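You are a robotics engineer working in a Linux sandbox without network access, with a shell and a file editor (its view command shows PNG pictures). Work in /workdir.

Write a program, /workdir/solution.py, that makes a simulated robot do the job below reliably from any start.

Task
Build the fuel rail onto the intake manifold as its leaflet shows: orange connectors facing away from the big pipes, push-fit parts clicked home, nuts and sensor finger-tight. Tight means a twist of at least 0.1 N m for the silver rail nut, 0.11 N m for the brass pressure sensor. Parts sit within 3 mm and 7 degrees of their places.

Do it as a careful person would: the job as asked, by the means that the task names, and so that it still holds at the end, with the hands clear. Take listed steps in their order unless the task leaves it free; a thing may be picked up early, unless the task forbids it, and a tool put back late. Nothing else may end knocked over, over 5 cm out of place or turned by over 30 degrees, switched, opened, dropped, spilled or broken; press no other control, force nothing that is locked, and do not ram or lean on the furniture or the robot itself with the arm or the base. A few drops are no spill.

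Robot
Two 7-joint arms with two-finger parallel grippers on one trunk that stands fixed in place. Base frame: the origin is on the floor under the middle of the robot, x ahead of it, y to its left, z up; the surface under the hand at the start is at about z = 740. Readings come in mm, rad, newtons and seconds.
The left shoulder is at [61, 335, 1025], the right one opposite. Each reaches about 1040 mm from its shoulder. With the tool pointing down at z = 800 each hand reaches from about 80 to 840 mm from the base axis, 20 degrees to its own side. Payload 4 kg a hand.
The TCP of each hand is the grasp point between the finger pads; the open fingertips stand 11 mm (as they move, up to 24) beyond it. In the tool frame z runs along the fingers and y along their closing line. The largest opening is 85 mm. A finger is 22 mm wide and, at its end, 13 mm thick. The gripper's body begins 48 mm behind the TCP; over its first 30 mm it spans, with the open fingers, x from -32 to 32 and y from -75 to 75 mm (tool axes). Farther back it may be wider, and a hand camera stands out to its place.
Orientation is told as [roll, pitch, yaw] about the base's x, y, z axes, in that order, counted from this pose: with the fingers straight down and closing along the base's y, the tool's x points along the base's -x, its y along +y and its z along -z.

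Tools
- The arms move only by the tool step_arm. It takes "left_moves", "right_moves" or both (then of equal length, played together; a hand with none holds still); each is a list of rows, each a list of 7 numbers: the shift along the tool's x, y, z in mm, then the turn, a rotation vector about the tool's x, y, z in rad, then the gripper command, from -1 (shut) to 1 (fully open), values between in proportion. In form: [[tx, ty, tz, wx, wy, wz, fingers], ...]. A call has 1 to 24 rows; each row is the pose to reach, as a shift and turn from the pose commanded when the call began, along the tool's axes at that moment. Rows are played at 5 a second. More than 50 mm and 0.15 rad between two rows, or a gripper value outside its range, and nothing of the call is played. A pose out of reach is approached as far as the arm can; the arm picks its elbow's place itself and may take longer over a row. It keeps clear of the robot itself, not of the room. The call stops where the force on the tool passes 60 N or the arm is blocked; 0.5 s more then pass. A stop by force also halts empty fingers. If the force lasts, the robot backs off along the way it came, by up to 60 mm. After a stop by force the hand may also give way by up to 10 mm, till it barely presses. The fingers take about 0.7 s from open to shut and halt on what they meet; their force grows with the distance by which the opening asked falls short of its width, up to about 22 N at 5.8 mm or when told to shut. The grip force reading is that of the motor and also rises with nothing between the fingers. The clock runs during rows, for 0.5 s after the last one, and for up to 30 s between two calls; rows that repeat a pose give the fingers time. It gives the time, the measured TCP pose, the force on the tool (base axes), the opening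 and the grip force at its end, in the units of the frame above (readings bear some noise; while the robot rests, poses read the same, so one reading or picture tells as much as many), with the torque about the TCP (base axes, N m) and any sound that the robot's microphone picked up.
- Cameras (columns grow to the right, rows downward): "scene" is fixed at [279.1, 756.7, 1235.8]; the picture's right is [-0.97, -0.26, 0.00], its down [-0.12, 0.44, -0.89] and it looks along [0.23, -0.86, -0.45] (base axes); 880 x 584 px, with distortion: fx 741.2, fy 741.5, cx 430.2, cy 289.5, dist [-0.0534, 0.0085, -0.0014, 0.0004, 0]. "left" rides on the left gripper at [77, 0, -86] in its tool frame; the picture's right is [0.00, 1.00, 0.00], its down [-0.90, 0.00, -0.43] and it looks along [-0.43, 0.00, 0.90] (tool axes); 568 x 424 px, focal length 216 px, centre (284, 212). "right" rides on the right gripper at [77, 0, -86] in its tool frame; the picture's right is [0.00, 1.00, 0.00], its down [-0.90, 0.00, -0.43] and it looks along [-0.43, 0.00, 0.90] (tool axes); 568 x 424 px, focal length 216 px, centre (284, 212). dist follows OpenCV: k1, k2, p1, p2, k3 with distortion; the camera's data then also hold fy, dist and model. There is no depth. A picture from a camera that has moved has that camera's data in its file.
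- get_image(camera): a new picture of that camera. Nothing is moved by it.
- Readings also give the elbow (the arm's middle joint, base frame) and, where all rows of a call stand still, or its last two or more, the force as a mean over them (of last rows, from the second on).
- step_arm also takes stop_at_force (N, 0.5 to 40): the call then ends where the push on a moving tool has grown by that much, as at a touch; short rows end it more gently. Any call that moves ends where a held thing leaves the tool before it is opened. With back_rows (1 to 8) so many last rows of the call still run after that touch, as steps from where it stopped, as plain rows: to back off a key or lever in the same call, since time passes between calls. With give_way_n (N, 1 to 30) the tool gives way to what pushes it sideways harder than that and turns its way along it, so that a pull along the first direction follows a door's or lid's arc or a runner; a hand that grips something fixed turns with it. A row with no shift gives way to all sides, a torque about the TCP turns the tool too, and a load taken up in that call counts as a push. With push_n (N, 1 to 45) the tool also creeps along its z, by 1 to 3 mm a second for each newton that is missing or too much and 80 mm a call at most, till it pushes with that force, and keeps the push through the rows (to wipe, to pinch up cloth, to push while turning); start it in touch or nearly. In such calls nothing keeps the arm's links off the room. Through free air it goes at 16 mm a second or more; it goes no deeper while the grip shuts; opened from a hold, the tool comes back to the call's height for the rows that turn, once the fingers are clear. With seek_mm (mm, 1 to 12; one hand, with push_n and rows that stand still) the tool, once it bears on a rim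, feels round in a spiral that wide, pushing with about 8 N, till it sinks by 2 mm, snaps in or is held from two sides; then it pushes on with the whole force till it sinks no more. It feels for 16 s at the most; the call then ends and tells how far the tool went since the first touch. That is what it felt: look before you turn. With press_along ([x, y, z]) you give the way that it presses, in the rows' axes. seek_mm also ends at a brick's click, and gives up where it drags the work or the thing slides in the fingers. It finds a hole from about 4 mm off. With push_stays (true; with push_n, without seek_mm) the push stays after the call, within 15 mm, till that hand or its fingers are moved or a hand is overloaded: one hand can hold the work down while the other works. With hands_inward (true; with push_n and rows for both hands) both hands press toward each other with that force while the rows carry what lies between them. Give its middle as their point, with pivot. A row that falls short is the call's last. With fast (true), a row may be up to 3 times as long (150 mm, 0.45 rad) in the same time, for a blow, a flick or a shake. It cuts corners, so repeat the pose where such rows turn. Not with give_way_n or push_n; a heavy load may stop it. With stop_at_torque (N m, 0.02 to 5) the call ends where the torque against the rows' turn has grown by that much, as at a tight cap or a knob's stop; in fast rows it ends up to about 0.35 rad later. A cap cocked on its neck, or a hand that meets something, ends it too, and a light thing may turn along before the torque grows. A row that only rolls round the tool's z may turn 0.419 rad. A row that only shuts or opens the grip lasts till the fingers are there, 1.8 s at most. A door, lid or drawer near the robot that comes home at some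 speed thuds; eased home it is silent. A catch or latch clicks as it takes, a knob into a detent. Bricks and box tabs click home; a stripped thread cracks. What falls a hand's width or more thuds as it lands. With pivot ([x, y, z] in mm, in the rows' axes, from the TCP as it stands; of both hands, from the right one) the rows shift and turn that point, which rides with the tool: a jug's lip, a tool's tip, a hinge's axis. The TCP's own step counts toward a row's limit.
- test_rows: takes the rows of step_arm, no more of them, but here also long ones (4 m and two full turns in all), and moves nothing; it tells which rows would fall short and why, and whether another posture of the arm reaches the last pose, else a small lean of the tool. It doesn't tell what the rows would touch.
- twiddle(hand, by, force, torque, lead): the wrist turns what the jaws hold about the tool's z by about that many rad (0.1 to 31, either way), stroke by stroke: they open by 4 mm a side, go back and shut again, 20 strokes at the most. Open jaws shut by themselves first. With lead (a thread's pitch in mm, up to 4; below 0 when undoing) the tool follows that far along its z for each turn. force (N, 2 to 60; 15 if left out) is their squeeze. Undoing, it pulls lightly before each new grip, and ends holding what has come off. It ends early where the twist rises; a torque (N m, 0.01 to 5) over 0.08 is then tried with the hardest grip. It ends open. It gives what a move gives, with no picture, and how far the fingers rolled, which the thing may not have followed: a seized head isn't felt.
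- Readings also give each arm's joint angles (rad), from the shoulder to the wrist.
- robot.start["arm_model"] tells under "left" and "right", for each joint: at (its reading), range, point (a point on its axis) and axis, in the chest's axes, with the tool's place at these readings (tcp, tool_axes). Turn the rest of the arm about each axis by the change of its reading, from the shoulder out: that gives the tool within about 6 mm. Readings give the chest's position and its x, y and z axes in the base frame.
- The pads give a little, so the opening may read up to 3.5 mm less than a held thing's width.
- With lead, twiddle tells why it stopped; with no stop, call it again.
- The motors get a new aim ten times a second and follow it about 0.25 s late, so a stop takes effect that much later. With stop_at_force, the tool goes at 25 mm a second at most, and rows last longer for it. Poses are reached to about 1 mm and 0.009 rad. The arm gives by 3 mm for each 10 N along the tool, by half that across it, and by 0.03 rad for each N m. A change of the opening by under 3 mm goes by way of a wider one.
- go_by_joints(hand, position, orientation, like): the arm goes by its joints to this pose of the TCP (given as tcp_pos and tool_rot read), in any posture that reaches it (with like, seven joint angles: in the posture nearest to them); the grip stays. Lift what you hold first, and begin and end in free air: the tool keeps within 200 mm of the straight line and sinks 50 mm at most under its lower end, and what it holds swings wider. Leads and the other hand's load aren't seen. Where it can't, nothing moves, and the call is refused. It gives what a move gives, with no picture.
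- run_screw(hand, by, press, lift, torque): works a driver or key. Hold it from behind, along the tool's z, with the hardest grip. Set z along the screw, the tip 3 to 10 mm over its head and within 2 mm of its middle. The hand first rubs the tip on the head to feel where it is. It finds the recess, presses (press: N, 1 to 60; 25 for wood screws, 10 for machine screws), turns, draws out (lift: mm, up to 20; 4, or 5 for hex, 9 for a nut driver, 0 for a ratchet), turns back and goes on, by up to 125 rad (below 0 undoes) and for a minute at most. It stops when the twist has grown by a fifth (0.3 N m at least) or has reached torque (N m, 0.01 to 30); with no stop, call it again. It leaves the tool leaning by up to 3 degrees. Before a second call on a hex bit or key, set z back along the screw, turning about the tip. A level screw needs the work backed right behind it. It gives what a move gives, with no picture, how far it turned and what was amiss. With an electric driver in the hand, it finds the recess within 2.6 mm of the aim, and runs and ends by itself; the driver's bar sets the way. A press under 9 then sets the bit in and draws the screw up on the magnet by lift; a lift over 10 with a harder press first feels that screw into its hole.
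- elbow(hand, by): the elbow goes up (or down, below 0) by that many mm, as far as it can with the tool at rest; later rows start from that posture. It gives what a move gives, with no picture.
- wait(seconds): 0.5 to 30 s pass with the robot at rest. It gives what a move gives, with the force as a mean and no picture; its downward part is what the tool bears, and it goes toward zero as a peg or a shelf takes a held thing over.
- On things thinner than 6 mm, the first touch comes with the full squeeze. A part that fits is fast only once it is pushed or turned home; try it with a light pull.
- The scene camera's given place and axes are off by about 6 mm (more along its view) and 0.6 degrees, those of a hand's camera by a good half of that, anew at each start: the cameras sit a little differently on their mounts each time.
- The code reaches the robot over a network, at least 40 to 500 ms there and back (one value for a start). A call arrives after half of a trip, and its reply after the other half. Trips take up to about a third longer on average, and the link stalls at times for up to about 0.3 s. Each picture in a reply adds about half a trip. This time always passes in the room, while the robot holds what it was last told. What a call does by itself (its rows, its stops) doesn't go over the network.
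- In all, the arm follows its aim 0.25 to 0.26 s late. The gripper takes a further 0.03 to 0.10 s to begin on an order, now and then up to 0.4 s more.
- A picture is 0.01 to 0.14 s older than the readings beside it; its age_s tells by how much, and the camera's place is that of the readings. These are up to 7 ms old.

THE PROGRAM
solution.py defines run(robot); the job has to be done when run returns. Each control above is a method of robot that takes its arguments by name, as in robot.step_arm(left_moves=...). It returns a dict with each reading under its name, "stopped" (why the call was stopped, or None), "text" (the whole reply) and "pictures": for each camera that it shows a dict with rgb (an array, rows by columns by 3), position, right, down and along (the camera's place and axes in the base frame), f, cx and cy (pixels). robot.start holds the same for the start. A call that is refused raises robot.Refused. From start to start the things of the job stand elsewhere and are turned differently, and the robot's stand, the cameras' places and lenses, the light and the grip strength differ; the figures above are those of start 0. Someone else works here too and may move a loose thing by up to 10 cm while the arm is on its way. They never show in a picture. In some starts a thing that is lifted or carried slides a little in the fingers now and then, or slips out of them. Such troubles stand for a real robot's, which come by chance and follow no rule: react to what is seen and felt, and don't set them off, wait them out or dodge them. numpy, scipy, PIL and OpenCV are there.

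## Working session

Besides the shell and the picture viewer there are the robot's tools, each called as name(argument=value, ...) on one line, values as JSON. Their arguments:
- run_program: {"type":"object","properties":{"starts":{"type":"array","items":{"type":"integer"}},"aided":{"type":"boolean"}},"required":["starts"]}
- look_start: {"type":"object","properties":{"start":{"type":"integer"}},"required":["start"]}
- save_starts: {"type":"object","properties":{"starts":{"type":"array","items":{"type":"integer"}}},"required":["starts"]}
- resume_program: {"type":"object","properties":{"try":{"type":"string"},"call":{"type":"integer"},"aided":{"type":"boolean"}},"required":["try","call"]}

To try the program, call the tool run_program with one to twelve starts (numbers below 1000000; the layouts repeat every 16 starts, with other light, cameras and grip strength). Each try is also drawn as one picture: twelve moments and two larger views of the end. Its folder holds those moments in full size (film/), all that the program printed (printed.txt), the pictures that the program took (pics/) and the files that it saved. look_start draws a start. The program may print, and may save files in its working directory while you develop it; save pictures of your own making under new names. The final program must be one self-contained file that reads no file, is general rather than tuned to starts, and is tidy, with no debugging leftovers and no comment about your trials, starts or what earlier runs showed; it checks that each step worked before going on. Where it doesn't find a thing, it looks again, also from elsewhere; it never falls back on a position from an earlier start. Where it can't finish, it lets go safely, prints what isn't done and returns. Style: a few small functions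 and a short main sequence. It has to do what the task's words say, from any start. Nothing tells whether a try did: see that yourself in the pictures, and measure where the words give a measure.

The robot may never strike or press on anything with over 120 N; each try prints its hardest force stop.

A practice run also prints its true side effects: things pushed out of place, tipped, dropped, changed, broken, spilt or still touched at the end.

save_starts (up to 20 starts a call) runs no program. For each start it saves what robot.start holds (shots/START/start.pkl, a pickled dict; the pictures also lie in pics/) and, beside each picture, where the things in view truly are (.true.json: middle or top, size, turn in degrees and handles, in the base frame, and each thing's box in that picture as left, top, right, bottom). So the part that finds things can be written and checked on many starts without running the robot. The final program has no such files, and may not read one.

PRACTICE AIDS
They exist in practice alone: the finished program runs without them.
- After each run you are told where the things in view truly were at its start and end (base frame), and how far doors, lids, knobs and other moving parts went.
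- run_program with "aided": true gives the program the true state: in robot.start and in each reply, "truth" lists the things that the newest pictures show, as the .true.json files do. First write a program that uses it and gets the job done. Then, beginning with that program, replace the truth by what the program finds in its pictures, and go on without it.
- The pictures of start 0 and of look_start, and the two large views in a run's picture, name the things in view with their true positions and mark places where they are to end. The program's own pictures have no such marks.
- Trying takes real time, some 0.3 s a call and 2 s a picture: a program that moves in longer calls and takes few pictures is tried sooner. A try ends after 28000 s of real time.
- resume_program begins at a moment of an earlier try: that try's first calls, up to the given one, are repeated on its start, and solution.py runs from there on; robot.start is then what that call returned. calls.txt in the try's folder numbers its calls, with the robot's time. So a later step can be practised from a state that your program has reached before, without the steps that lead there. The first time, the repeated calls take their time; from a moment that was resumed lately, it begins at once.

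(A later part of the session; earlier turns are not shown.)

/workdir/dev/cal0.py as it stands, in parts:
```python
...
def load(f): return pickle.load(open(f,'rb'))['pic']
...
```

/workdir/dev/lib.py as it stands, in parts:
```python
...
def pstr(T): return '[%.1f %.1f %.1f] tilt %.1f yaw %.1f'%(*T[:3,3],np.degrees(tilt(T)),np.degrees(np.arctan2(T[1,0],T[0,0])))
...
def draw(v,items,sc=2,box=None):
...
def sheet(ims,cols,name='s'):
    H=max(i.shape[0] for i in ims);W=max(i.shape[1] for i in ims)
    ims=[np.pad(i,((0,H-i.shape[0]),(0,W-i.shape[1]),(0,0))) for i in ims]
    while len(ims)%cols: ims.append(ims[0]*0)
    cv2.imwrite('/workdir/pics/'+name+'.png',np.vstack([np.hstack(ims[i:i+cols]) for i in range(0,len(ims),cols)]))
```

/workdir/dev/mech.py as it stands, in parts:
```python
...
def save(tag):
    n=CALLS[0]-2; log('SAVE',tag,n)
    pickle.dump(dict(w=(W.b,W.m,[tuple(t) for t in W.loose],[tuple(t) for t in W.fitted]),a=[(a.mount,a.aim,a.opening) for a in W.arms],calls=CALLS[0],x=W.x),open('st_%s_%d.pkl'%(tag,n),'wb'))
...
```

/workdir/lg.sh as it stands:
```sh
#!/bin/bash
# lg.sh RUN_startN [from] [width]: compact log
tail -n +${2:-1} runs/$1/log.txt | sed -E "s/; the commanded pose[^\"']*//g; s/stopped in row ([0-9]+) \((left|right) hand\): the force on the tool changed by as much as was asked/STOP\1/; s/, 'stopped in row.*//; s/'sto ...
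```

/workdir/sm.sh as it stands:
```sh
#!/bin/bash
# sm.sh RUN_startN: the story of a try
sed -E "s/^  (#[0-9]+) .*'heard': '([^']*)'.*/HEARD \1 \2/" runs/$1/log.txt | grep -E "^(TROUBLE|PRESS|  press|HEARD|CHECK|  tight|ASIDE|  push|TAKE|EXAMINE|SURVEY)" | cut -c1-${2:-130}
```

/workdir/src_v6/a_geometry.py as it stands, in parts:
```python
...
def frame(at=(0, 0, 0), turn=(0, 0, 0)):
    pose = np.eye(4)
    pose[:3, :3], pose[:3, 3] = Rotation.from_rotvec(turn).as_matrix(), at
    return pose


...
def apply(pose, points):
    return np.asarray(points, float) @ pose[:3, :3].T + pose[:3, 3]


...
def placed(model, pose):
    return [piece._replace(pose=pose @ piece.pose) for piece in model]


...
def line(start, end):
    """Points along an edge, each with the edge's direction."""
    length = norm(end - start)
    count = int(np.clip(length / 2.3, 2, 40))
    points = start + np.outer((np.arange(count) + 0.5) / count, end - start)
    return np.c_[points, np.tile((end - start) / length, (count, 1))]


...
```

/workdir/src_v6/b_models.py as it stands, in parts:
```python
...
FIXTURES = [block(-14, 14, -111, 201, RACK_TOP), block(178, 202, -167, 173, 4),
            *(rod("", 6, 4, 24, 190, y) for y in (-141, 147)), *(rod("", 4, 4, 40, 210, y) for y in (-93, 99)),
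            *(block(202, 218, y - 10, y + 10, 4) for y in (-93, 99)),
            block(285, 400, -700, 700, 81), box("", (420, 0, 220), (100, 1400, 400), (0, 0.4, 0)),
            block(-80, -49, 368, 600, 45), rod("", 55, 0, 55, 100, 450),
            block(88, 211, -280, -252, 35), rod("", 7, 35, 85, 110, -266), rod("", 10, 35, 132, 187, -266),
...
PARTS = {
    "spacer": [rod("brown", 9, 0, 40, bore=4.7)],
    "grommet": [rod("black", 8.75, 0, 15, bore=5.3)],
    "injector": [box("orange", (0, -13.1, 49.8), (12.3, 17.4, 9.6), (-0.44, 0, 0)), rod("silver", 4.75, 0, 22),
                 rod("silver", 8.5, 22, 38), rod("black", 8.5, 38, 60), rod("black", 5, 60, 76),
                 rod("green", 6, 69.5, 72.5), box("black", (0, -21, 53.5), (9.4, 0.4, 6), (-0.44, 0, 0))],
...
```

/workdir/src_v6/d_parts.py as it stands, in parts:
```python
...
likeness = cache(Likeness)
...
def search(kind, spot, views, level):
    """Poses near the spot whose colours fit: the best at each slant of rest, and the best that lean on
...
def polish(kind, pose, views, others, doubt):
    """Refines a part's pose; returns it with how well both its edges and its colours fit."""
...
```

```bash
cd /workdir && awk '$2==1 && (($1>=285 && $1<=335) || ($1>=378 && $1<=400) || ($1>=636 && $1<=646) || ($1>=765 && $1<=771)) {printf "%s [%.0f %.0f %.0f] J %s %s %s %s %s %s %s E %s %s %s\n",$1,$6,$10,$14,$15,$16,$17,$18,$19,$20,$21,$22,$23,$24}' runs/026_start56/joints.txt; python3 - <<'EOF'
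import pickle
s=pickle.load(open('/workdir/shots/0/start.pkl','rb'))
print(s['arm_model'])
EOF
```

```text
285 [385 228 859] J 1.136 0.578 1.176 2.166 -0.726 0.855 0.028 E 168.3 120.4 1375.7
286 [384 228 859] J 1.14 0.576 1.175 2.168 -0.724 0.853 0.03 E 165.8 119.5 1370.9
287 [385 228 822] J 1.047 0.641 1.056 2.208 -0.845 0.763 0.126 E 193.9 111.8 1356.5
288 [385 229 814] J 1.026 0.654 1.03 2.215 -0.873 0.742 0.148 E 202.1 113.0 1354.3
289 [385 229 814] J 1.028 0.654 1.031 2.215 -0.873 0.744 0.143 E 202.1 113.0 1354.3
290 [383 228 844] J 1.107 0.602 1.133 2.189 -0.775 0.817 0.063 E 177.5 117.7 1366.3
291 [513 198 854] J 0.855 0.757 0.942 1.724 -0.703 1.037 0.307 E 258.4 115.1 1325.2
293 [512 198 847] J 0.862 0.761 0.937 1.745 -0.716 1.0 0.314 E 258.6 110.6 1325.7
294 [514 197 824] J 0.838 0.792 0.897 1.763 -0.752 0.951 0.342 E 270.6 111.6 1315.8
295 [513 197 824] J 0.836 0.792 0.894 1.766 -0.752 0.946 0.342 E 268.9 110.7 1316.3
296 [514 196 824] J 0.836 0.792 0.894 1.765 -0.752 0.946 0.34 E 270.6 110.5 1318.0
297 [514 196 858] J 0.86 0.737 0.93 1.733 -0.688 1.016 0.291 E 252.1 118.1 1332.2
299 [290 396 819] J 0.447 0.433 0.951 2.498 -0.761 0.511 0.904 E 225.4 257.9 1406.1
301 [321 281 820] J 0.915 0.485 0.972 2.417 -0.77 0.579 0.433 E 191.1 175.2 1392.1
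303 [335 344 819] J 0.648 0.494 0.944 2.389 -0.764 0.588 0.661 E 230.8 212.8 1393.9
305 [308 338 812] J 0.349 0.953 0.771 1.841 -0.487 1.419 0.469 E 387.6 217.0 1264.0
306 [307 338 775] J 0.328 1.037 0.737 1.831 -0.538 1.368 0.492 E 405.2 219.6 1235.6
307 [306 338 766] J 0.323 1.052 0.726 1.833 -0.548 1.349 0.496 E 410.4 217.0 1228.2
308 [306 337 766] J 0.323 1.052 0.726 1.833 -0.548 1.349 0.497 E 410.4 217.0 1228.2
309 [306 338 797] J 0.342 0.991 0.763 1.841 -0.51 1.4 0.487 E 396.5 217.7 1249.6
310 [374 112 826] J 1.634 0.932 1.271 2.012 -0.721 0.888 -1.066 E 48.4 -12.5 1269.5
311 [376 112 815] J 1.861 1.401 1.452 1.873 -0.681 1.075 -1.293 E -44.0 -70.8 1093.3
313 [376 112 808] J 1.857 1.408 1.442 1.871 -0.689 1.07 -1.295 E -47.6 -74.5 1085.9
314 [375 112 804] J 1.855 1.412 1.433 1.873 -0.695 1.066 -1.297 E -47.8 -70.9 1083.3
315 [375 112 807] J 1.855 1.405 1.436 1.874 -0.689 1.068 -1.295 E -47.9 -71.7 1085.6
316 [375 111 806] J 1.855 1.408 1.435 1.869 -0.691 1.07 -1.299 E -47.3 -73.1 1085.9
317 [375 111 805] J 1.854 1.408 1.433 1.869 -0.691 1.068 -1.299 E -48.0 -71.5 1087.0
318 [375 111 808] J 1.855 1.401 1.438 1.869 -0.686 1.07 -1.297 E -47.2 -73.2 1088.5
319 [376 112 807] J 1.859 1.41 1.438 1.874 -0.688 1.063 -1.302 E -49.0 -73.9 1085.9
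320 [376 113 794] J 1.855 1.429 1.414 1.874 -0.707 1.049 -1.311 E -48.0 -72.6 1077.6
321 [376 113 794] J 1.85 1.429 1.415 1.868 -0.705 1.058 -1.318 E -45.6 -73.3 1077.8
322 [369 100 808] J 1.874 1.433 1.464 1.84 -0.7 1.126 -1.316 E -54.5 -71.2 1077.2
323 [369 100 808] J 1.874 1.433 1.464 1.84 -0.7 1.126 -1.316 E -53.6 -71.0 1073.2
324 [369 100 808] J 1.874 1.433 1.464 1.84 -0.7 1.126 -1.316 E -53.6 -71.0 1073.2
325 [369 100 808] J 1.874 1.433 1.464 1.84 -0.7 1.126 -1.316 E -53.6 -71.0 1073.2
326 [255 135 903] J 1.92 0.393 1.48 2.272 -0.513 0.897 -0.108 E 14.3 168.8 1411.7
328 [390 134 905] J 1.347 0.581 1.208 1.955 -0.634 1.056 0.145 E 121.3 102.0 1371.8
330 [530 155 906] J 0.942 0.771 1.054 1.548 -0.698 1.237 0.227 E 241.1 95.1 1325.4
332 [511 323 904] J 0.672 0.672 1.065 1.735 -0.648 1.133 0.597 E 276.0 174.2 1351.6
334 [380 324 904] J 0.96 0.424 1.253 2.147 -0.51 0.922 0.59 E 171.0 192.5 1403.2
379 [404 314 821] J 2.464 -0.656 2.197 2.176 0.833 0.731 0.045 E 266.3 475.7 1361.6
380 [382 341 814] J 2.843 -0.826 2.389 1.927 0.801 1.244 -0.059 E 357.0 403.6 1312.9
381 [382 341 776] J 2.84 -0.929 2.377 1.939 0.897 1.213 -0.152 E 384.8 413.4 1281.1
382 [382 341 767] J 2.845 -0.948 2.386 1.939 0.913 1.201 -0.166 E 388.3 414.7 1274.0
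383 [382 341 767] J 2.845 -0.948 2.386 1.939 0.913 1.203 -0.164 E 388.8 415.1 1276.5
384 [383 341 798] J 2.824 -0.883 2.351 1.93 0.859 1.25 -0.117 E 370.8 416.7 1297.4
385 [374 161 822] J 3.058 -0.642 2.269 2.142 0.888 0.794 -2.417 E 305.9 338.0 1364.2
386 [375 162 822] J 3.061 -1.192 1.642 2.129 1.323 1.662 -3.023 E 448.9 347.8 1188.1
387 [376 161 823] J 3.061 -1.234 1.597 2.131 1.337 1.719 -3.047 E 456.6 350.3 1172.3
388 [375 161 853] J 3.04 -1.08 1.634 2.105 1.236 1.618 -2.965 E 426.0 350.2 1227.9
389 [383 341 823] J 2.602 -1.23 1.738 1.927 1.086 1.761 -0.438 E 405.6 522.0 1169.2
390 [382 344 777] J 2.613 -1.311 1.813 1.948 1.178 1.707 -0.464 E 413.7 523.5 1139.4
392 [381 341 770] J 2.621 -1.323 1.826 1.948 1.189 1.698 -0.473 E 416.6 519.5 1132.5
393 [382 340 767] J 2.625 -1.326 1.829 1.944 1.194 1.696 -0.471 E 420.4 519.1 1133.2
394 [382 340 767] J 2.625 -1.326 1.829 1.944 1.194 1.696 -0.471 E 420.4 519.1 1133.2
395 [394 327 799] J 2.653 -1.276 1.787 1.887 1.127 1.738 -0.442 E 420.1 508.1 1153.6
396 [394 327 799] J 2.651 -1.274 1.787 1.887 1.129 1.738 -0.442 E 420.1 508.1 1153.6
397 [405 314 829] J 2.679 -1.229 1.752 1.824 1.073 1.782 -0.412 E 419.0 493.9 1172.4
398 [405 315 829] J 2.679 -1.229 1.754 1.824 1.073 1.784 -0.412 E 419.0 493.9 1172.4
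399 [303 185 905] J 2.574 -0.798 1.431 2.25 0.864 1.199 -1.6 E 315.4 479.8 1320.7
637 [489 176 880] J 2.728 -1.3 1.384 1.752 1.267 1.698 0.96 E 434.5 480.4 1143.5
638 [512 197 870] J 2.676 -1.063 1.721 1.709 1.07 1.372 -1.216 E 392.5 483.3 1236.6
639 [513 197 831] J 2.69 -1.115 1.777 1.742 1.134 1.311 -1.248 E 402.0 482.2 1214.4
640 [513 197 824] J 2.691 -1.126 1.787 1.749 1.147 1.299 -1.253 E 405.0 484.6 1212.5
641 [513 197 824] J 2.691 -1.126 1.787 1.749 1.147 1.299 -1.253 E 405.0 484.6 1212.5
642 [512 197 853] J 2.683 -1.082 1.749 1.723 1.094 1.342 -1.227 E 397.0 483.8 1225.6
643 [518 44 912] J 3.063 -1.122 1.649 1.393 1.119 1.578 -1.337 E 436.5 346.7 1213.0
644 [520 44 910] J 3.065 -1.124 1.653 1.389 1.121 1.576 -1.335 E 436.1 346.8 1212.1
645 [520 44 935] J 3.061 -1.115 1.592 1.36 1.122 1.635 -1.339 E 435.0 347.3 1215.7
646 [519 45 819] J 3.047 -1.272 1.698 1.508 1.267 1.459 -1.428 E 459.8 357.5 1154.8
765 [515 100 872] J 2.915 -1.171 1.635 1.569 1.173 1.511 -0.304 E 438.0 405.4 1195.1
766 [515 101 857] J 2.915 -1.19 1.655 1.588 1.194 1.487 -0.314 E 442.8 405.4 1185.8
767 [514 101 854] J 2.913 -1.197 1.656 1.587 1.192 1.484 -0.309 E 441.1 403.6 1184.4
768 [515 100 873] J 2.916 -1.166 1.639 1.567 1.169 1.508 -0.3 E 437.4 406.2 1199.4
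769 [514 42 873] J 3.063 -1.208 1.628 1.452 1.206 1.56 -0.346 E 450.4 349.1 1180.9
770 [514 42 873] J 3.06 -1.208 1.628 1.456 1.206 1.559 -0.346 E 450.0 350.3 1183.5
771 [515 42 873] J 3.061 -1.208 1.628 1.454 1.206 1.559 -0.346 E 450.5 346.6 1179.7
{'left': {'at': [0.20054, 0.62169, -0.48084, 1.24704, 0.28047, 1.33762, 2.47296], 'range': [[-3.05433, 3.05433], [-2.19911, 2.19911], [-3.05433, 3.05433], [0.03491, 2.53073], [-3.05433, 3.05433], [-2.04204, 2.04204], [-3.05433, 3.05433]], 'point': [[60.0, 330.0, -128.4], [61.1, 335.3, 0.0], [182.4, 317.1, 171.0], [299.0, 287.6, 343.7], [454.7, 156.9, 297.3], [535.5, 92.9, 272.8], [535.4, 92.8, 105.4]], 'axis': [[0.0, 0.0, -1.0], [0.1993, 0.9799, 0.0], [0.5708, -0.1161, 0.8129], [0.5451, 0.7939, -0.2694], [0.7637, -0.6028, -0.231], [0.6196, 0.785, 0.0], [0.0, 0.0, -1.0]], 'slides': [False, False, False, False, False, False, False], 'tcp': [535.4, 92.8, -36.7], 'tool_axes': [[-1.0, -0.0005, 0.0], [-0.0005, 1.0, 0.0], [0.0, 0.0, -1.0]]}, 'right': {'at': [-0.48101, 0.52901, -1.02206, 1.61181, 0.4681, 1.26746, 2.51868], 'range': [[-3.05433, 3.05433], [-2.19911, 2.19911], [-3.05433, 3.05433], [0.03491, 2.53073], [-3.05433, 3.05433], [-2.04204, 2.04204], [-3.05433, 3.05433]], 'point': [[60.0, -330.0, -128.4], [57.5, -334.8, 0.0], [148.7, -389.6, 181.6], [240.2, -433.6, 366.0], [399.1, -312.3, 306.5], [481.1, -253.2, 274.9], [481.1, -253.0, 107.4]], 'axis': [[0.0, 0.0, 1.0], [0.4627, 0.8865, 0.0], [-0.4475, 0.2336, -0.8633], [-0.4115, 0.8032, 0.4306], [-0.775, -0.557, 0.2984], [-0.5836, 0.812, 0.0], [-0.0002, -0.0001, 1.0]], 'slides': [False, False, False, False, False, False, False], 'tcp': [481.1, -253.0, -34.6], 'tool_axes': [[-1.0, -0.0003, -0.0002], [-0.0003, 1.0, 0.0001], [0.0002, 0.0001, -1.0]]}}
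```

```bash
cd /workdir && python3 - <<'EOF'
import numpy as np,glob
from PIL import Image,ImageDraw
fs=sorted(glob.glob('runs/02[56]_*/joints.txt'))
im=Image.new('RGB',(1500,1000),'white'); d=ImageDraw.Draw(im)
for i,f in enumerate(fs):
    a=np.loadtxt(f); x0,y0=(i%3)*500,(i//3)*200
    d.text((x0+5,y0+2),f[5:16],fill='black'); 
    for lv in (-1,0,1): d.line((x0,y0+100-lv*40,x0+490,y0+100-lv*40),fill='#ccc')
    for sg,c,c2 in ((1,'red','orange'),(-1,'blue','cyan')):
        b=a[a[:,1]==sg]
        for r in b:
            x=x0+r[0]*.6
            d.ellipse((x-1,y0+100-r[16]*40-1,x+1,y0+100-r[16]*40+1),fill=c)
            d.point((x,y0+100-r[15]*40),fill=c2)
        print(f[5:16],sg,b[:,14:21].min(0).round(1),b[:,14:21].max(0).round(1))
im.save('pics/s.png')
EOF
```

```text
025_start33 1 [-1.  -0.  -0.9  1.4 -0.4  0.3 -2.5] [1.2 0.8 1.1 2.4 0.7 1.6 1.9]
025_start33 -1 [ 0.2  0.1 -0.4  0.5 -0.5  0.6 -2.5] [1.4 1.2 1.1 2.2 0.4 1.7 2.3]
025_start35 1 [-1.1  0.1 -1.1  0.5 -0.7  0.2 -2.4] [1.2 1.3 0.6 2.3 1.1 1.8 3. ]
025_start35 -1 [-1.1  0.1 -1.1  0.5  0.   0.5 -2.7] [ 1.   1.5 -0.1  2.1  2.8  1.8  2.5]
025_start37 1 [-0.8  0.1 -1.1  0.6 -0.8 -0.4 -2.3] [1.2 1.4 0.7 2.5 1.2 1.5 3. ]
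025_start37 -1 [-0.6  0.1 -1.   0.5 -0.5 -0.2 -3. ] [1.  1.3 0.7 2.2 0.7 1.6 2.4]
025_start46 1 [-0.5  0.1 -0.7  0.6 -0.3  0.4 -2.2] [1.2 1.1 0.5 2.3 0.8 1.5 2.5]
025_start46 -1 [-0.6 -0.  -1.   0.9 -0.7 -0.4 -3.1] [1.6 1.3 1.1 2.4 0.8 1.4 2.1]
025_start47 1 [-0.4  0.1 -1.1  0.8 -0.8  0.5 -2.2] [1.8 1.4 1.2 2.3 0.6 1.5 2.8]
025_start47 -1 [-0.9  0.1 -1.   0.5 -0.6 -0.2 -3.1] [0.9 1.3 0.8 2.3 1.3 1.6 2.5]
026_start48 1 [-0.8  0.1 -0.9  0.5 -0.8  0.3 -2. ] [1.1 1.2 0.7 2.2 0.7 1.5 2.9]
026_start48 -1 [-1.   0.1 -1.2  0.5 -0.5 -0.2 -2.9] [0.9 1.3 0.7 2.2 1.1 1.7 2.4]
026_start49 1 [-0.8 -0.  -1.1  1.1 -0.7  0.3 -2.8] [1.7 1.2 0.8 2.5 0.8 1.5 3. ]
026_start49 -1 [-0.9  0.1 -1.   0.5 -1.1 -0.4 -2.5] [1.4 1.2 0.9 2.3 0.4 1.7 2.4]
026_start50 1 [-0.9  0.1 -1.   0.5 -0.3  0.5 -2.3] [1.7 1.2 0.8 2.3 0.8 1.5 2.9]
026_start50 -1 [-0.4  0.1 -1.1  0.5 -0.5 -0.5 -3.1] [1.2 1.4 0.7 2.3 0.9 1.5 2.5]
026_start54 1 [-1.2  0.1 -1.5  0.5 -0.3  0.4 -2.5] [1.4 1.3 0.5 2.4 1.2 1.6 3.1]
026_start54 -1 [-0.6  0.1 -0.9  0.9 -0.9 -0.4 -2.5] [1.5 1.3 0.7 2.3 0.7 1.6 2.5]
026_start55 1 [-0.9  0.1 -1.2  0.5 -0.4 -0.2 -2.4] [1.6 1.5 1.  2.3 1.2 1.6 2.8]
026_start55 -1 [-0.9  0.1 -1.   0.5 -0.5  0.  -2.9] [0.9 1.2 0.7 2.2 1.  1.6 2.5]
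026_start56 1 [-0.  -1.7  0.1  1.4 -0.9  0.4 -3.1] [3.1 1.4 2.6 2.5 1.4 2.1 2.4]
026_start56 -1 [-1.5  0.1 -1.6  0.7 -1.  -0.6 -2.5] [1.2 1.3 0.6 2.3 1.1 1.7 2.4]
026_start57 1 [-1.1  0.1 -1.4  0.6 -0.1  0.  -2.5] [1.1 1.4 0.3 2.5 1.1 1.6 3. ]
026_start57 -1 [-0.6  0.1 -1.1  0.9 -0.6 -1.  -3. ] [1.6 1.4 0.7 2.2 1.5 1.6 2.5]
026_start58 1 [-1.   0.1 -1.2  0.8 -0.9 -0.1 -2.5] [1.6 1.5 0.8 2.3 0.9 1.6 2.9]
026_start58 -1 [-0.9  0.1 -0.9  0.4 -0.5  0.3 -2.9] [0.9 1.3 0.6 2.2 0.9 1.7 2.5]
026_start59 1 [-1.2  0.1 -1.2  0.5 -0.2  0.4 -2.6] [1.4 1.2 0.4 2.3 1.1 1.5 3.1]
026_start59 -1 [-0.8  0.1 -1.   0.6 -0.  -0.9 -2.6] [1.3 1.2 0.4 2.1 0.7 1.7 2.5]
026_start60 1 [-1.4 -0.2 -1.2  1.3 -0.6  0.1 -2.4] [1.3 1.4 1.  2.5 0.8 1.4 3.1]
026_start60 -1 [-0.2  0.  -0.9  0.5 -0.5 -0.5 -3.1] [1.5 1.3 0.9 2.4 0.5 1.8 2.3]
```

View /workdir/pics/s.png

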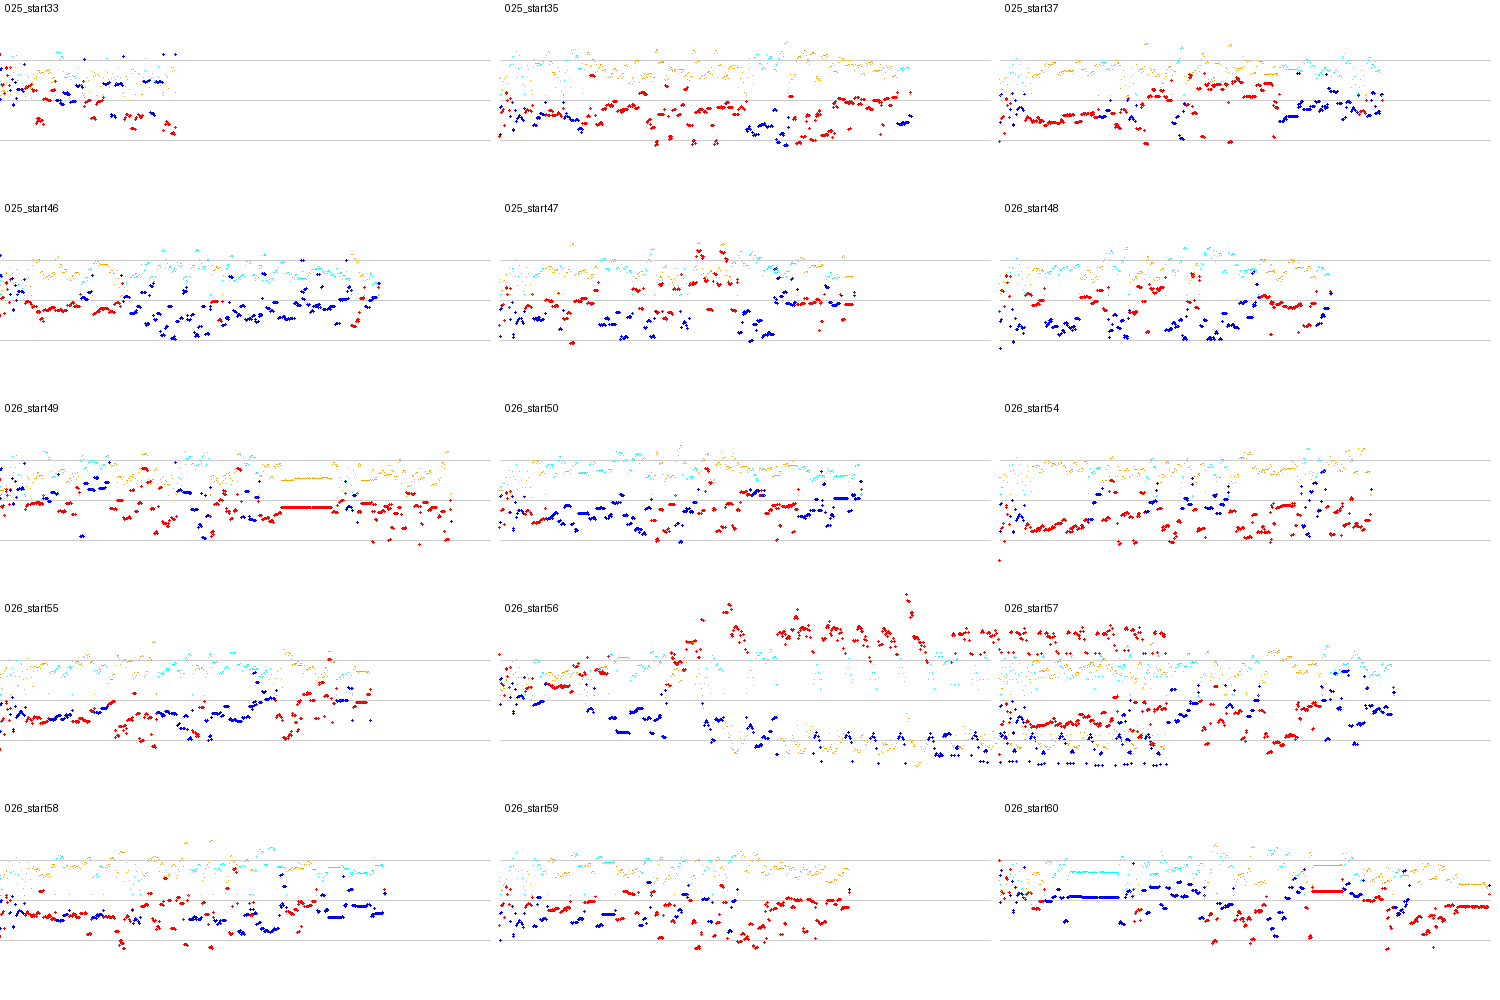

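```bash
cd /workdir && for s in 54 55 57; do echo == $s; ./sm.sh 026_start$s 130 | grep -E "injector|HEARD|push" | grep -B4 "CHECK injector" | grep -v "^--"; done; ls runs/026_start55 | grep -v pkl; cat runs/026_start55/printed.txt
```

```text
== 54
EXAMINE injector [435.0 178.2 744.4] tilt 0.0 yaw 60.0 -> [434.6 178.5 744.5] tilt 0.7 yaw 73.3 0.423
TAKE injector left 17 lean 0.721 0.244 T 0.0 [571.8 197.3 753.1] tilt 0.2 yaw 83.2
HEARD #212 snap
  push -0.531
CHECK injector 1 [-0.2 0.2 0.1] tilt 0.3 yaw 1.5 0.303 -1
EXAMINE injector [435.0 228.2 744.4] tilt 0.0 yaw 60.0 -> [434.9 227.5 744.4] tilt 1.3 yaw 83.8 0.518
TAKE injector left 17 lean 1.299 0.246 T 0.0 [548.7 6.0 753.3] tilt 0.2 yaw 83.2
HEARD #279 snap
  push -0.014
CHECK injector 1 [0.1 0.2 0.0] tilt 0.2 yaw 0.9 0.303 -1
EXAMINE injector [435.0 228.2 744.4] tilt 0.0 yaw 60.0 -> [434.6 226.1 744.2] tilt 1.8 yaw 86.1 0.507
TAKE injector left 17 lean 1.783 0.24 T 0.0 [560.0 101.7 753.3] tilt 0.2 yaw 83.2
HEARD #338 snap
  push -0.501
CHECK injector 1 [0.1 0.1 0.3] tilt 0.1 yaw -2.7 0.333 -1
EXAMINE injector [435.0 228.2 744.4] tilt 0.0 yaw 60.0 -> [435.8 227.3 744.3] tilt 1.7 yaw 96.8 0.487
TAKE injector left 17 lean 1.653 0.221 T 0.0 [537.3 -89.0 753.2] tilt 0.2 yaw 83.2
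HEARD #404 snap
  push -0.529
CHECK injector 1 [0.3 0.3 -0.2] tilt 0.5 yaw 0.1 0.284 -1
== 55
TAKE injector left 17 lean 44.7 45.0 T 0.0 [484.6 127.3 756.9] tilt 0.0 yaw 60.0
EXAMINE injector [484.6 127.3 744.9] tilt 0.0 yaw 60.0 -> [485.6 126.1 745.5] tilt 0.6 yaw 88.4 0.594
TAKE injector left 17 lean 0.568 0.235 T 0.0 [570.4 14.6 753.5] tilt 0.2 yaw -91.8
HEARD #237 snap
CHECK injector 1 [-0.4 0.2 0.6] tilt 0.5 yaw 3.3 0.439 -1
EXAMINE injector [484.8 -135.7 744.9] tilt 0.0 yaw -90.0 -> [484.3 -136.3 744.9] tilt 0.7 yaw -74.9 0.588
TAKE injector right 17 lean 0.743 0.187 T 0.0 [565.3 -176.9 753.5] tilt 0.2 yaw -91.7
HEARD #279 snap
  push 0.834
CHECK injector 1 [-0.1 -0.2 0.5] tilt 0.3 yaw -5.0 0.553 -1
EXAMINE injector [484.6 127.3 744.9] tilt 0.0 yaw 90.0 -> [484.6 128.8 745.2] tilt 0.2 yaw 107.5 0.561
TAKE injector left 17 lean 0.161 0.257 T 0.0 [573.2 110.9 753.7] tilt 0.3 yaw -91.8
HEARD #337 snap
  push 0.373
CHECK injector 1 [-0.1 -0.7 0.8] tilt 0.8 yaw 1.1 0.603 -1
EXAMINE injector [484.8 -135.7 744.9] tilt 0.0 yaw -60.0 -> [485.0 -137.1 745.0] tilt 0.7 yaw -44.2 0.603
TAKE injector right 17 lean 0.711 0.212 T 0.0 [568.1 -81.6 753.7] tilt 0.2 yaw -91.6
HEARD #378 snap
  push 0.023
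CHECK injector 1 [-0.1 -0.2 -0.1] tilt 0.1 yaw 0.9 0.609 -1
== 57
EXAMINE injector [434.4 227.6 743.9] tilt 0.0 yaw 90.2 -> [435.5 228.8 745.1] tilt 1.1 yaw 102.7 0.532
TAKE injector left 17 lean 1.062 0.187 T 0.0 [519.5 90.2 753.8] tilt 0.2 yaw -88.8
HEARD #234 snap
  push 0.093
CHECK injector 1 [0.0 0.0 0.0] tilt 0.2 yaw -3.4 0.35 -1
TAKE injector left 17 lean 0.852 0.042 T 0.0 [517.2 185.8 753.8] tilt 0.0 yaw -88.7
  push 4.868
HEARD #274 snap
  push -0.032
CHECK injector 1 [-0.0 -0.3 0.2] tilt 0.3 yaw 1.8 0.637 -1
TAKE injector right 17 lean 30.576 60.0 T 0.0 [434.4 227.6 755.9] tilt 0.0 yaw 60.2
EXAMINE injector [434.4 227.6 743.9] tilt 0.0 yaw 60.2 -> [435.5 226.6 745.0] tilt 0.9 yaw 46.1 0.576
TAKE injector left 17 lean 0.941 0.038 T 0.0 [524.1 -102.3 753.5] tilt 0.0 yaw -88.7
HEARD #346 snap
CHECK injector 1 [0.5 0.1 -0.3] tilt 0.3 yaw -1.9 0.331 -1
EXAMINE injector [434.4 227.6 743.9] tilt 0.0 yaw 60.2 -> [435.0 227.4 745.5] tilt 0.7 yaw 58.9 0.61
TAKE injector left 17 lean 0.729 0.106 T 0.0 [521.4 -6.2 753.8] tilt 0.1 yaw -88.9
HEARD #451 snap
  push 0.696
CHECK injector 1 [0.2 0.2 -0.4] tilt 0.0 yaw 1.6 0.419 -1
calls.txt
film
film.png
joints.txt
log.txt
pics
printed.txt
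solution.py
```

```bash
cd /workdir && n=$(grep -n "TROUBLE the nut" runs/026_start49/log.txt | cut -d: -f1); ./lg.sh 026_start49 1 170 | head -$((n+45)) | tail -175 | grep -E "peck|TAKE|EXAM|inhand|manifold|CHECK|TROU|look|tight" | tr '\n' ';'; echo; echo; n=$(grep -n "TROUBLE the grommet" runs/026_start60/log.txt | cut -d: -f1); ./lg.sh 026_start60 1 170 | head -$((n+100)) | tail -230 | grep -E "peck|TAKE|EXAM|inhand|manifold|CHECK|TROU|look" | tr '\n' ';'
```

```text
 #470 look l; inhand [-0.06,0.0,-0.86] [0.0,-3.14,-0.0] 0.354; manifold [0.09,-0.13,-0.12] 2.563 0.681; peck [0,0] 16.06 [-0.52,-0.58]; peck [0,0] 15.76 [0.18,0.84]; peck [0.56,0.7] 15.96 [0.63,0.48]; peck [-0.7,0.56] 15.86 [-0.32,0.64]; peck [-0.56,-0.7] 15.86 [-0.59,-1.09]; peck [0.7,-0.56] 16.06 [0.58,-0.36]; #490 look l; inhand [-0.03,0.01,-3.98] [0.0,4.87,-0.01] 0.573; manifold [0.19,-0.1,-0.06] 0.237 0.695; peck [0,0] 19.89 [0.8,-0.05]; peck [0,0] 20.09 [-1.01,-0.1]; peck [-0.22,1.69] 20.19 [-0.38,1.15]; peck [-1.45,0.88] 20.09 [-1.01,0.94]; peck [-1.59,-0.59] 19.99 [-1.36,-0.88]; peck [-0.53,-1.61] 19.79 [-0.58,-1.33]; peck [0.93,-1.42] 19.99 [0.53,-1.43]; peck [1.69,-0.16] 19.89 [2.01,-0.16]; peck [1.18,1.22] 19.89 [1.73,0.9]; #519 look l; inhand [-0.08,0.01,-0.83] [0.01,0.68,-0.01] 0.568; manifold [-0.16,0.18,0.07] 0.573 0.699; peck [0,0] 19.478 [0.33,-0.13]; peck [0,0] 19.778 [-0.58,0.05]; peck [-2.23,1.34] 19.878 [-1.77,1.47]; peck [-2.57,-0.41] 19.778 [-3.17,-0.43]; peck [-1.71,-1.96] 19.978 [-1.71,-2.06]; peck [-0.05,-2.6] 19.878 [-0.74,-2.83]; peck [1.64,-2.02] 18.778 [2.81,-2.05]; peck [2.55,-0.5] 18.278 [3.01,-0.42]; peck [2.27,1.26] 19.578 [2.26,1.15]; peck [0.93,2.43] 19.578 [0.66,3.17]; peck [-0.85,2.46] 19.878 [-0.47,1.76]; #555 look l; inhand [-0.12,0.02,-3.55] [0.0,2.85,-0.02] 0.579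; peck [0,0] 3.07 [-1.99,0.21];TROUBLE the nut found no way in; #564 look l; #566 look l; #568 look l; #570 look l; #572 look l; #574 look l; #578 look r; #580 look r; #582 look r; #584 look r; #586 look r; #588 look r;manifold agreement 0.675; #590 look r;

 #115 look r; inhand [0.06,0.01,-1.21] [-0.02,6.69,0.01] 0.354; manifold [-0.08,0.31,-0.34] -0.641 0.571; peck [0,0] 4.119 [0.83,1.14]; peck [0,0] 5.519 [0.24,0.6]; peck [0.56,0.7] 4.119 [0.43,0.41]; peck [-0.7,0.56] 7.219 [-0.72,-0.01]; peck [-0.56,-0.7] 7.919 [-0.77,-0.49]; peck [0.7,-0.56] 9.019 [0.88,-0.91]; #135 look r; inhand [-0.05,-0.01,2.73] [0.02,6.93,-0.02] 0.319; manifold [-0.04,-0.03,0.03] -2.373 0.549; peck [0,0] 6.194 [0.33,0.85]; peck [0,0] 7.594 [-0.05,0.26]; peck [-0.22,1.69] 4.094 [0.22,1.36]; peck [-1.45,0.88] 4.994 [-0.38,1.14]; peck [-1.59,-0.59] 8.094 [-2.06,-0.24]; peck [-0.53,-1.61] 9.194 [-0.96,-1.53]; peck [0.93,-1.42] 9.994 [1.19,-2.21]; peck [1.69,-0.16] 9.094 [0.39,-0.39]; peck [1.18,1.22] 10.194 [1.82,1.79]; #164 look r; inhand [-0.08,-0.02,3.14] [0.02,6.72,-0.02] 0.265; manifold [-0.15,-0.56,-0.01] -4.887 0.532; peck [0,0] 7.254 [-0.01,0.22]; peck [0,0] 4.054 [0.37,0.65]; peck [-2.23,1.34] 7.254 [-0.64,0.9]; peck [-2.57,-0.41] 9.554 [-3.2,-0.35]; peck [-1.71,-1.96] 8.854 [-2.1,-1.73]; peck [-0.05,-2.6] 9.654 [-0.36,-2.42]; peck [1.64,-2.02] 10.454 [1.64,-2.37]; peck [2.55,-0.5] 10.154 [2.26,-0.7]; peck [2.27,1.26] 10.054 [2.32,1.14]; peck [0.93,2.43] 9.854 [1.79,2.12]; peck [-0.85,2.46] 9.754 [-0.68,2.81]; #201 look r; inhand [0.16,0.02,0.95] [-0.0,-5.76,0.01] 0.438; peck [0,0] 0.516 [0.27,0.02];TROUBLE the grommet found no way in; #211 look r; #213 look r; #215 look r; #217 look r; #219 look r; #221 look r; #225 look l; #227 look l; #229 look l; #231 look l; #233 look l; #235 look l;manifold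 agreement 0.727; #238 look r; #240 look r; #242 look r;EXAMINE grommet [359.2 154.0 739.3] tilt 0.0 yaw 29.3 -> [359.6 154.6 739.3] tilt 0.0 yaw -39.1 0.514;TAKE grommet right 18 lean 0.042 0.173 T 0.0 [406.3 -58.3 760.2] tilt 0.2 yaw 164.8; #252 look r; inhand [-0.09,-0.01,1.32] [-0.0,-1.33,-0.01] 0.532; manifold [-0.56,0.21,-0.27] 0.291 0.586; peck [0,0] 5.783 [0.7,-0.12]; peck [0,0] 5.383 [-0.08,0.27]; peck [0.56,0.7] 5.783 [-0.06,0.35]; peck [-0.7,0.56] -0.017 [-0.57,0.09];
```

```bash
cd /workdir && ./sm.sh 026_start49 | grep -B3 -A5 "TROUBLE the nut"; ./sm.sh 026_start60 | grep -B3 -A3 "TROUBLE the gr";  python3 - <<'EOF'
exec(open('/workdir/dev/lib.py').read())
ims=[]
for d,ns in (('026_start49',(470,490,519,555)),('026_start60',(115,135,164,252))):
    for n in ns:
        v=load('/workdir/runs/%s/v%04d.pkl'%(d,n)); ims.append(draw(v,[],5,(apply(v.tool,(0,0,32)),36)))
sheet(ims,4)
EOF
```

```text
CHECK rail 1 [0.3 0.0 -0.7] tilt 0.3 yaw 0.0 0.532 0
EXAMINE nut [442.6 -58.5 739.9] tilt 0.0 yaw 171.2 -> [442.5 -59.1 740.1] tilt 0.0 yaw 171.2 0.723
TAKE nut left 15 lean 0.01 0.115 T 0.2 [489.5 248.4 849.4] tilt 0.1 yaw -150.1
TROUBLE the nut found no way in
SURVEY [455.1 152.6 739.9] tilt 0.3 yaw -89.9 
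EXAMINE nut [438.5 -55.2 739.9] tilt 0.0 yaw -117.7 -> [438.7 -55.2 739.5] tilt 0.0 yaw -117.7 0.691
TAKE nut left 15 lean 0.011 0.264 T 0.2 [489.4 248.5 849.3] tilt 0.3 yaw -59.9
  tight at 2.302
CHECK nut 1 [0.0 -0.1 -0.3] tilt 0.5 yaw 0.1 0.381 0
CHECK spacer 1 [0.1 0.7 0.8] tilt 1.1 yaw -0.0 0.441 0
EXAMINE grommet [359.8 154.3 739.1] tilt 0.0 yaw 40.3 -> [359.4 154.1 739.8] tilt 4.8 yaw 41.4 0.482
TAKE grommet right 18 lean 4.84 0.157 T 0.0 [408.5 -58.0 760.4] tilt 0.2 yaw -104.9
TROUBLE the grommet found no way in
SURVEY [406.8 85.7 739.3] tilt 0.2 yaw -90.2 
EXAMINE grommet [359.2 154.0 739.3] tilt 0.0 yaw 29.3 -> [359.6 154.6 739.3] tilt 0.0 yaw -39.1 0.514
TAKE grommet right 18 lean 0.042 0.173 T 0.0 [406.3 -58.3 760.2] tilt 0.2 yaw 164.8
```

View /workdir/pics/s.png

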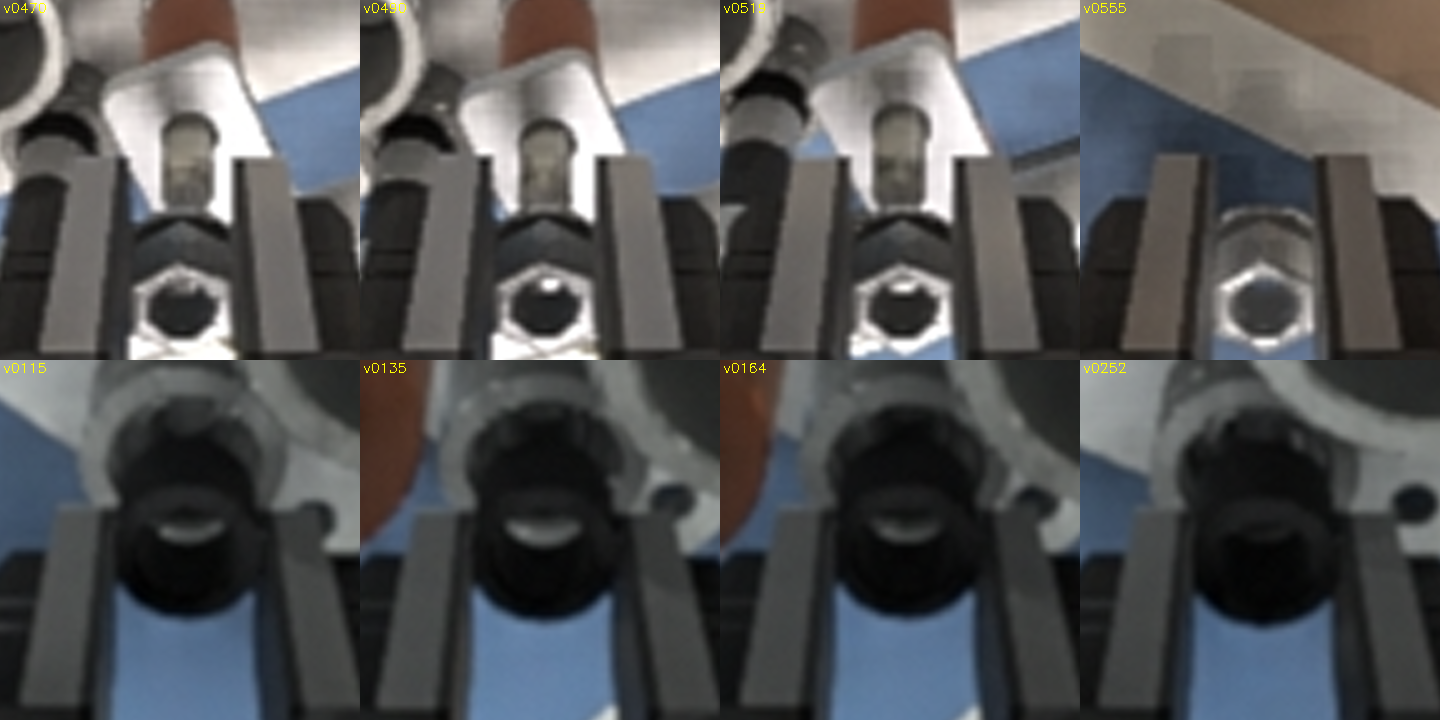

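```bash
cd /workdir && cat > dev/t60.py <<'EOF'
exec(open('/workdir/dev/lib.py').read())
d='/workdir/runs/026_start60/'
L=open(d+'log.txt').read()
m=re.search(r'EXAMINE grommet \[359.8',L)
print(L[m.start()-1500:m.start()+100])
ns=list(map(int,re.findall(r'#(\d+) look',L[:m.start()])[-6:]))
vs=[load(d+'v%04d.pkl'%n) for n in ns]
others=placed(FIXTURES,frame((335,103,739.5)))
p0=frame((359.8,154.3,739.1))
for V in (vs[:3],vs[3:],vs):
    p,f=polish('grommet',p0,V,others,(2,2,1,.003,.003,.2)); print(pstr(p),f,likeness('grommet')(p[None],V))
    q,f=polish('grommet',p,V,others,(2,2,1,.15,.15,.2)); print(pstr(q),f,likeness('grommet')(q[None],V))
sheet([draw(v,[placed(PARTS['grommet'],p)],8,((359.5,154,747),24)) for v in vs],3)
EOF
python3 dev/t60.py
```

```text
 0.03 
  #84 r 202.1 [283.8 228.9 785.1] h1.12  w 26.1 F [0.3, -0.3, 0.5] Mz -0.01 
  #85 r 203.7 [284.1 229.6 785.8] h1.12  w 16.3 F [0.3, -0.6, 0.0] Mz -0.03 
  #86 r 205.9 [284.0 230.6 815.3] h1.12  w 16.3 F [-0.1, 0.2, 0.4] Mz -0.01 
  #87 r 211.2 [441.7 -9.1 920.4] h0.73  w 16.3 F [-0.7, 0.1, 0.0] Mz 0.02 
  #88 look r
  inhand [-0.22, -0.01, 0.53] [0.02, -0.86, 0.0] 0.51
  manifold [-0.55, -0.2, -0.04] -2.231 0.719
  #89 r 212.9 [441.4 -8.5 913.9] h0.73  w 16.3 F [0.3, -0.5, 0.0] Mz 0.02 
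  #90 r 218.5 [442.4 -10.3 854.3] h0.73  w 16.3 F [0.6, 1.2, -0.9] Mz -0.02 
  #91 r 219.7 [443.2 -10.1 850.1] h0.73  w 16.3 F [1.0, 0.6, 1.7] Mz -0.01 
  peck [0, 0] -0.517 [0.8, -0.15]
  #92 r 220.9 [442.9 -10.1 848.8] h0.73  w 25.8 F [-0.3, 0.4, 0.5] Mz -0.02 
  #93 r 223.1 [443.7 -9.9 883.8] h0.73  w 25.8 F [-0.4, 0.2, 0.1] Mz -0.01 
  #94 look r
  manifold [-0.07, 0.28, -0.05] 0.904 0.683
CHECK spacer 1 [0.1 0.7 0.8] tilt 1.1 yaw -0.0 0.441 0
  #95 r 229.0 [365.0 213.8 815.7] h-0.10  w 25.8 F [-0.7, -0.6, -0.2] Mz 0.02 
  #96 look r
  #97 r 231.1 [353.2 95.1 819.2] h-0.10  w 25.8 F [-0.6, 0.4, 0.1] Mz -0.01 
  #98 look r
  #99 r 233.0 [390.0 150.7 820.0] h-0.10  w 25.8 F [-0.1, -0.2, 0.3] Mz 0.02 
  #100 look r
  #101 r 241.2 [323.2 200.8 819.9] h0.68  w 25.8 F [-0.6, -0.2, 0.2] Mz 0.01 
  #102 look r
  #103 r 243.3 [398.5 105.6 819.1] h0.68  w 25.8 F [0.7, 0.2, 0.8] Mz 0.02 
  #104 look r
  #105 r 245.4 [383.3 172.0 818.5] h0.68  w 25.8 F [0.5, 0.7, -0.7] Mz -0.01 
  #106 look r
EXAMINE grommet [359.8 154.3 739.1] tilt 0.0 yaw 40.3 -> [359.4 154.1 739.8] tilt 4.8 yaw 41.4 0.482
[360.5 154.4 739.3] tilt 0.0 yaw 0.0 0.4404498819926646 [0.54269373]
[359.5 154.4 739.9] tilt 4.9 yaw 0.0 0.507043698707769 [0.53047969]
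[360.3 154.5 739.2] tilt 0.0 yaw 0.0 0.4888744627615113 [0.53561892]
[359.5 154.0 739.6] tilt 4.7 yaw -0.0 0.5616064898078174 [0.52210394]
[360.4 154.4 739.2] tilt 0.1 yaw 0.0 0.47179791444127933 [0.53862157]
[359.4 154.2 739.6] tilt 4.6 yaw 0.0 0.5324883522091505 [0.52050507]
```

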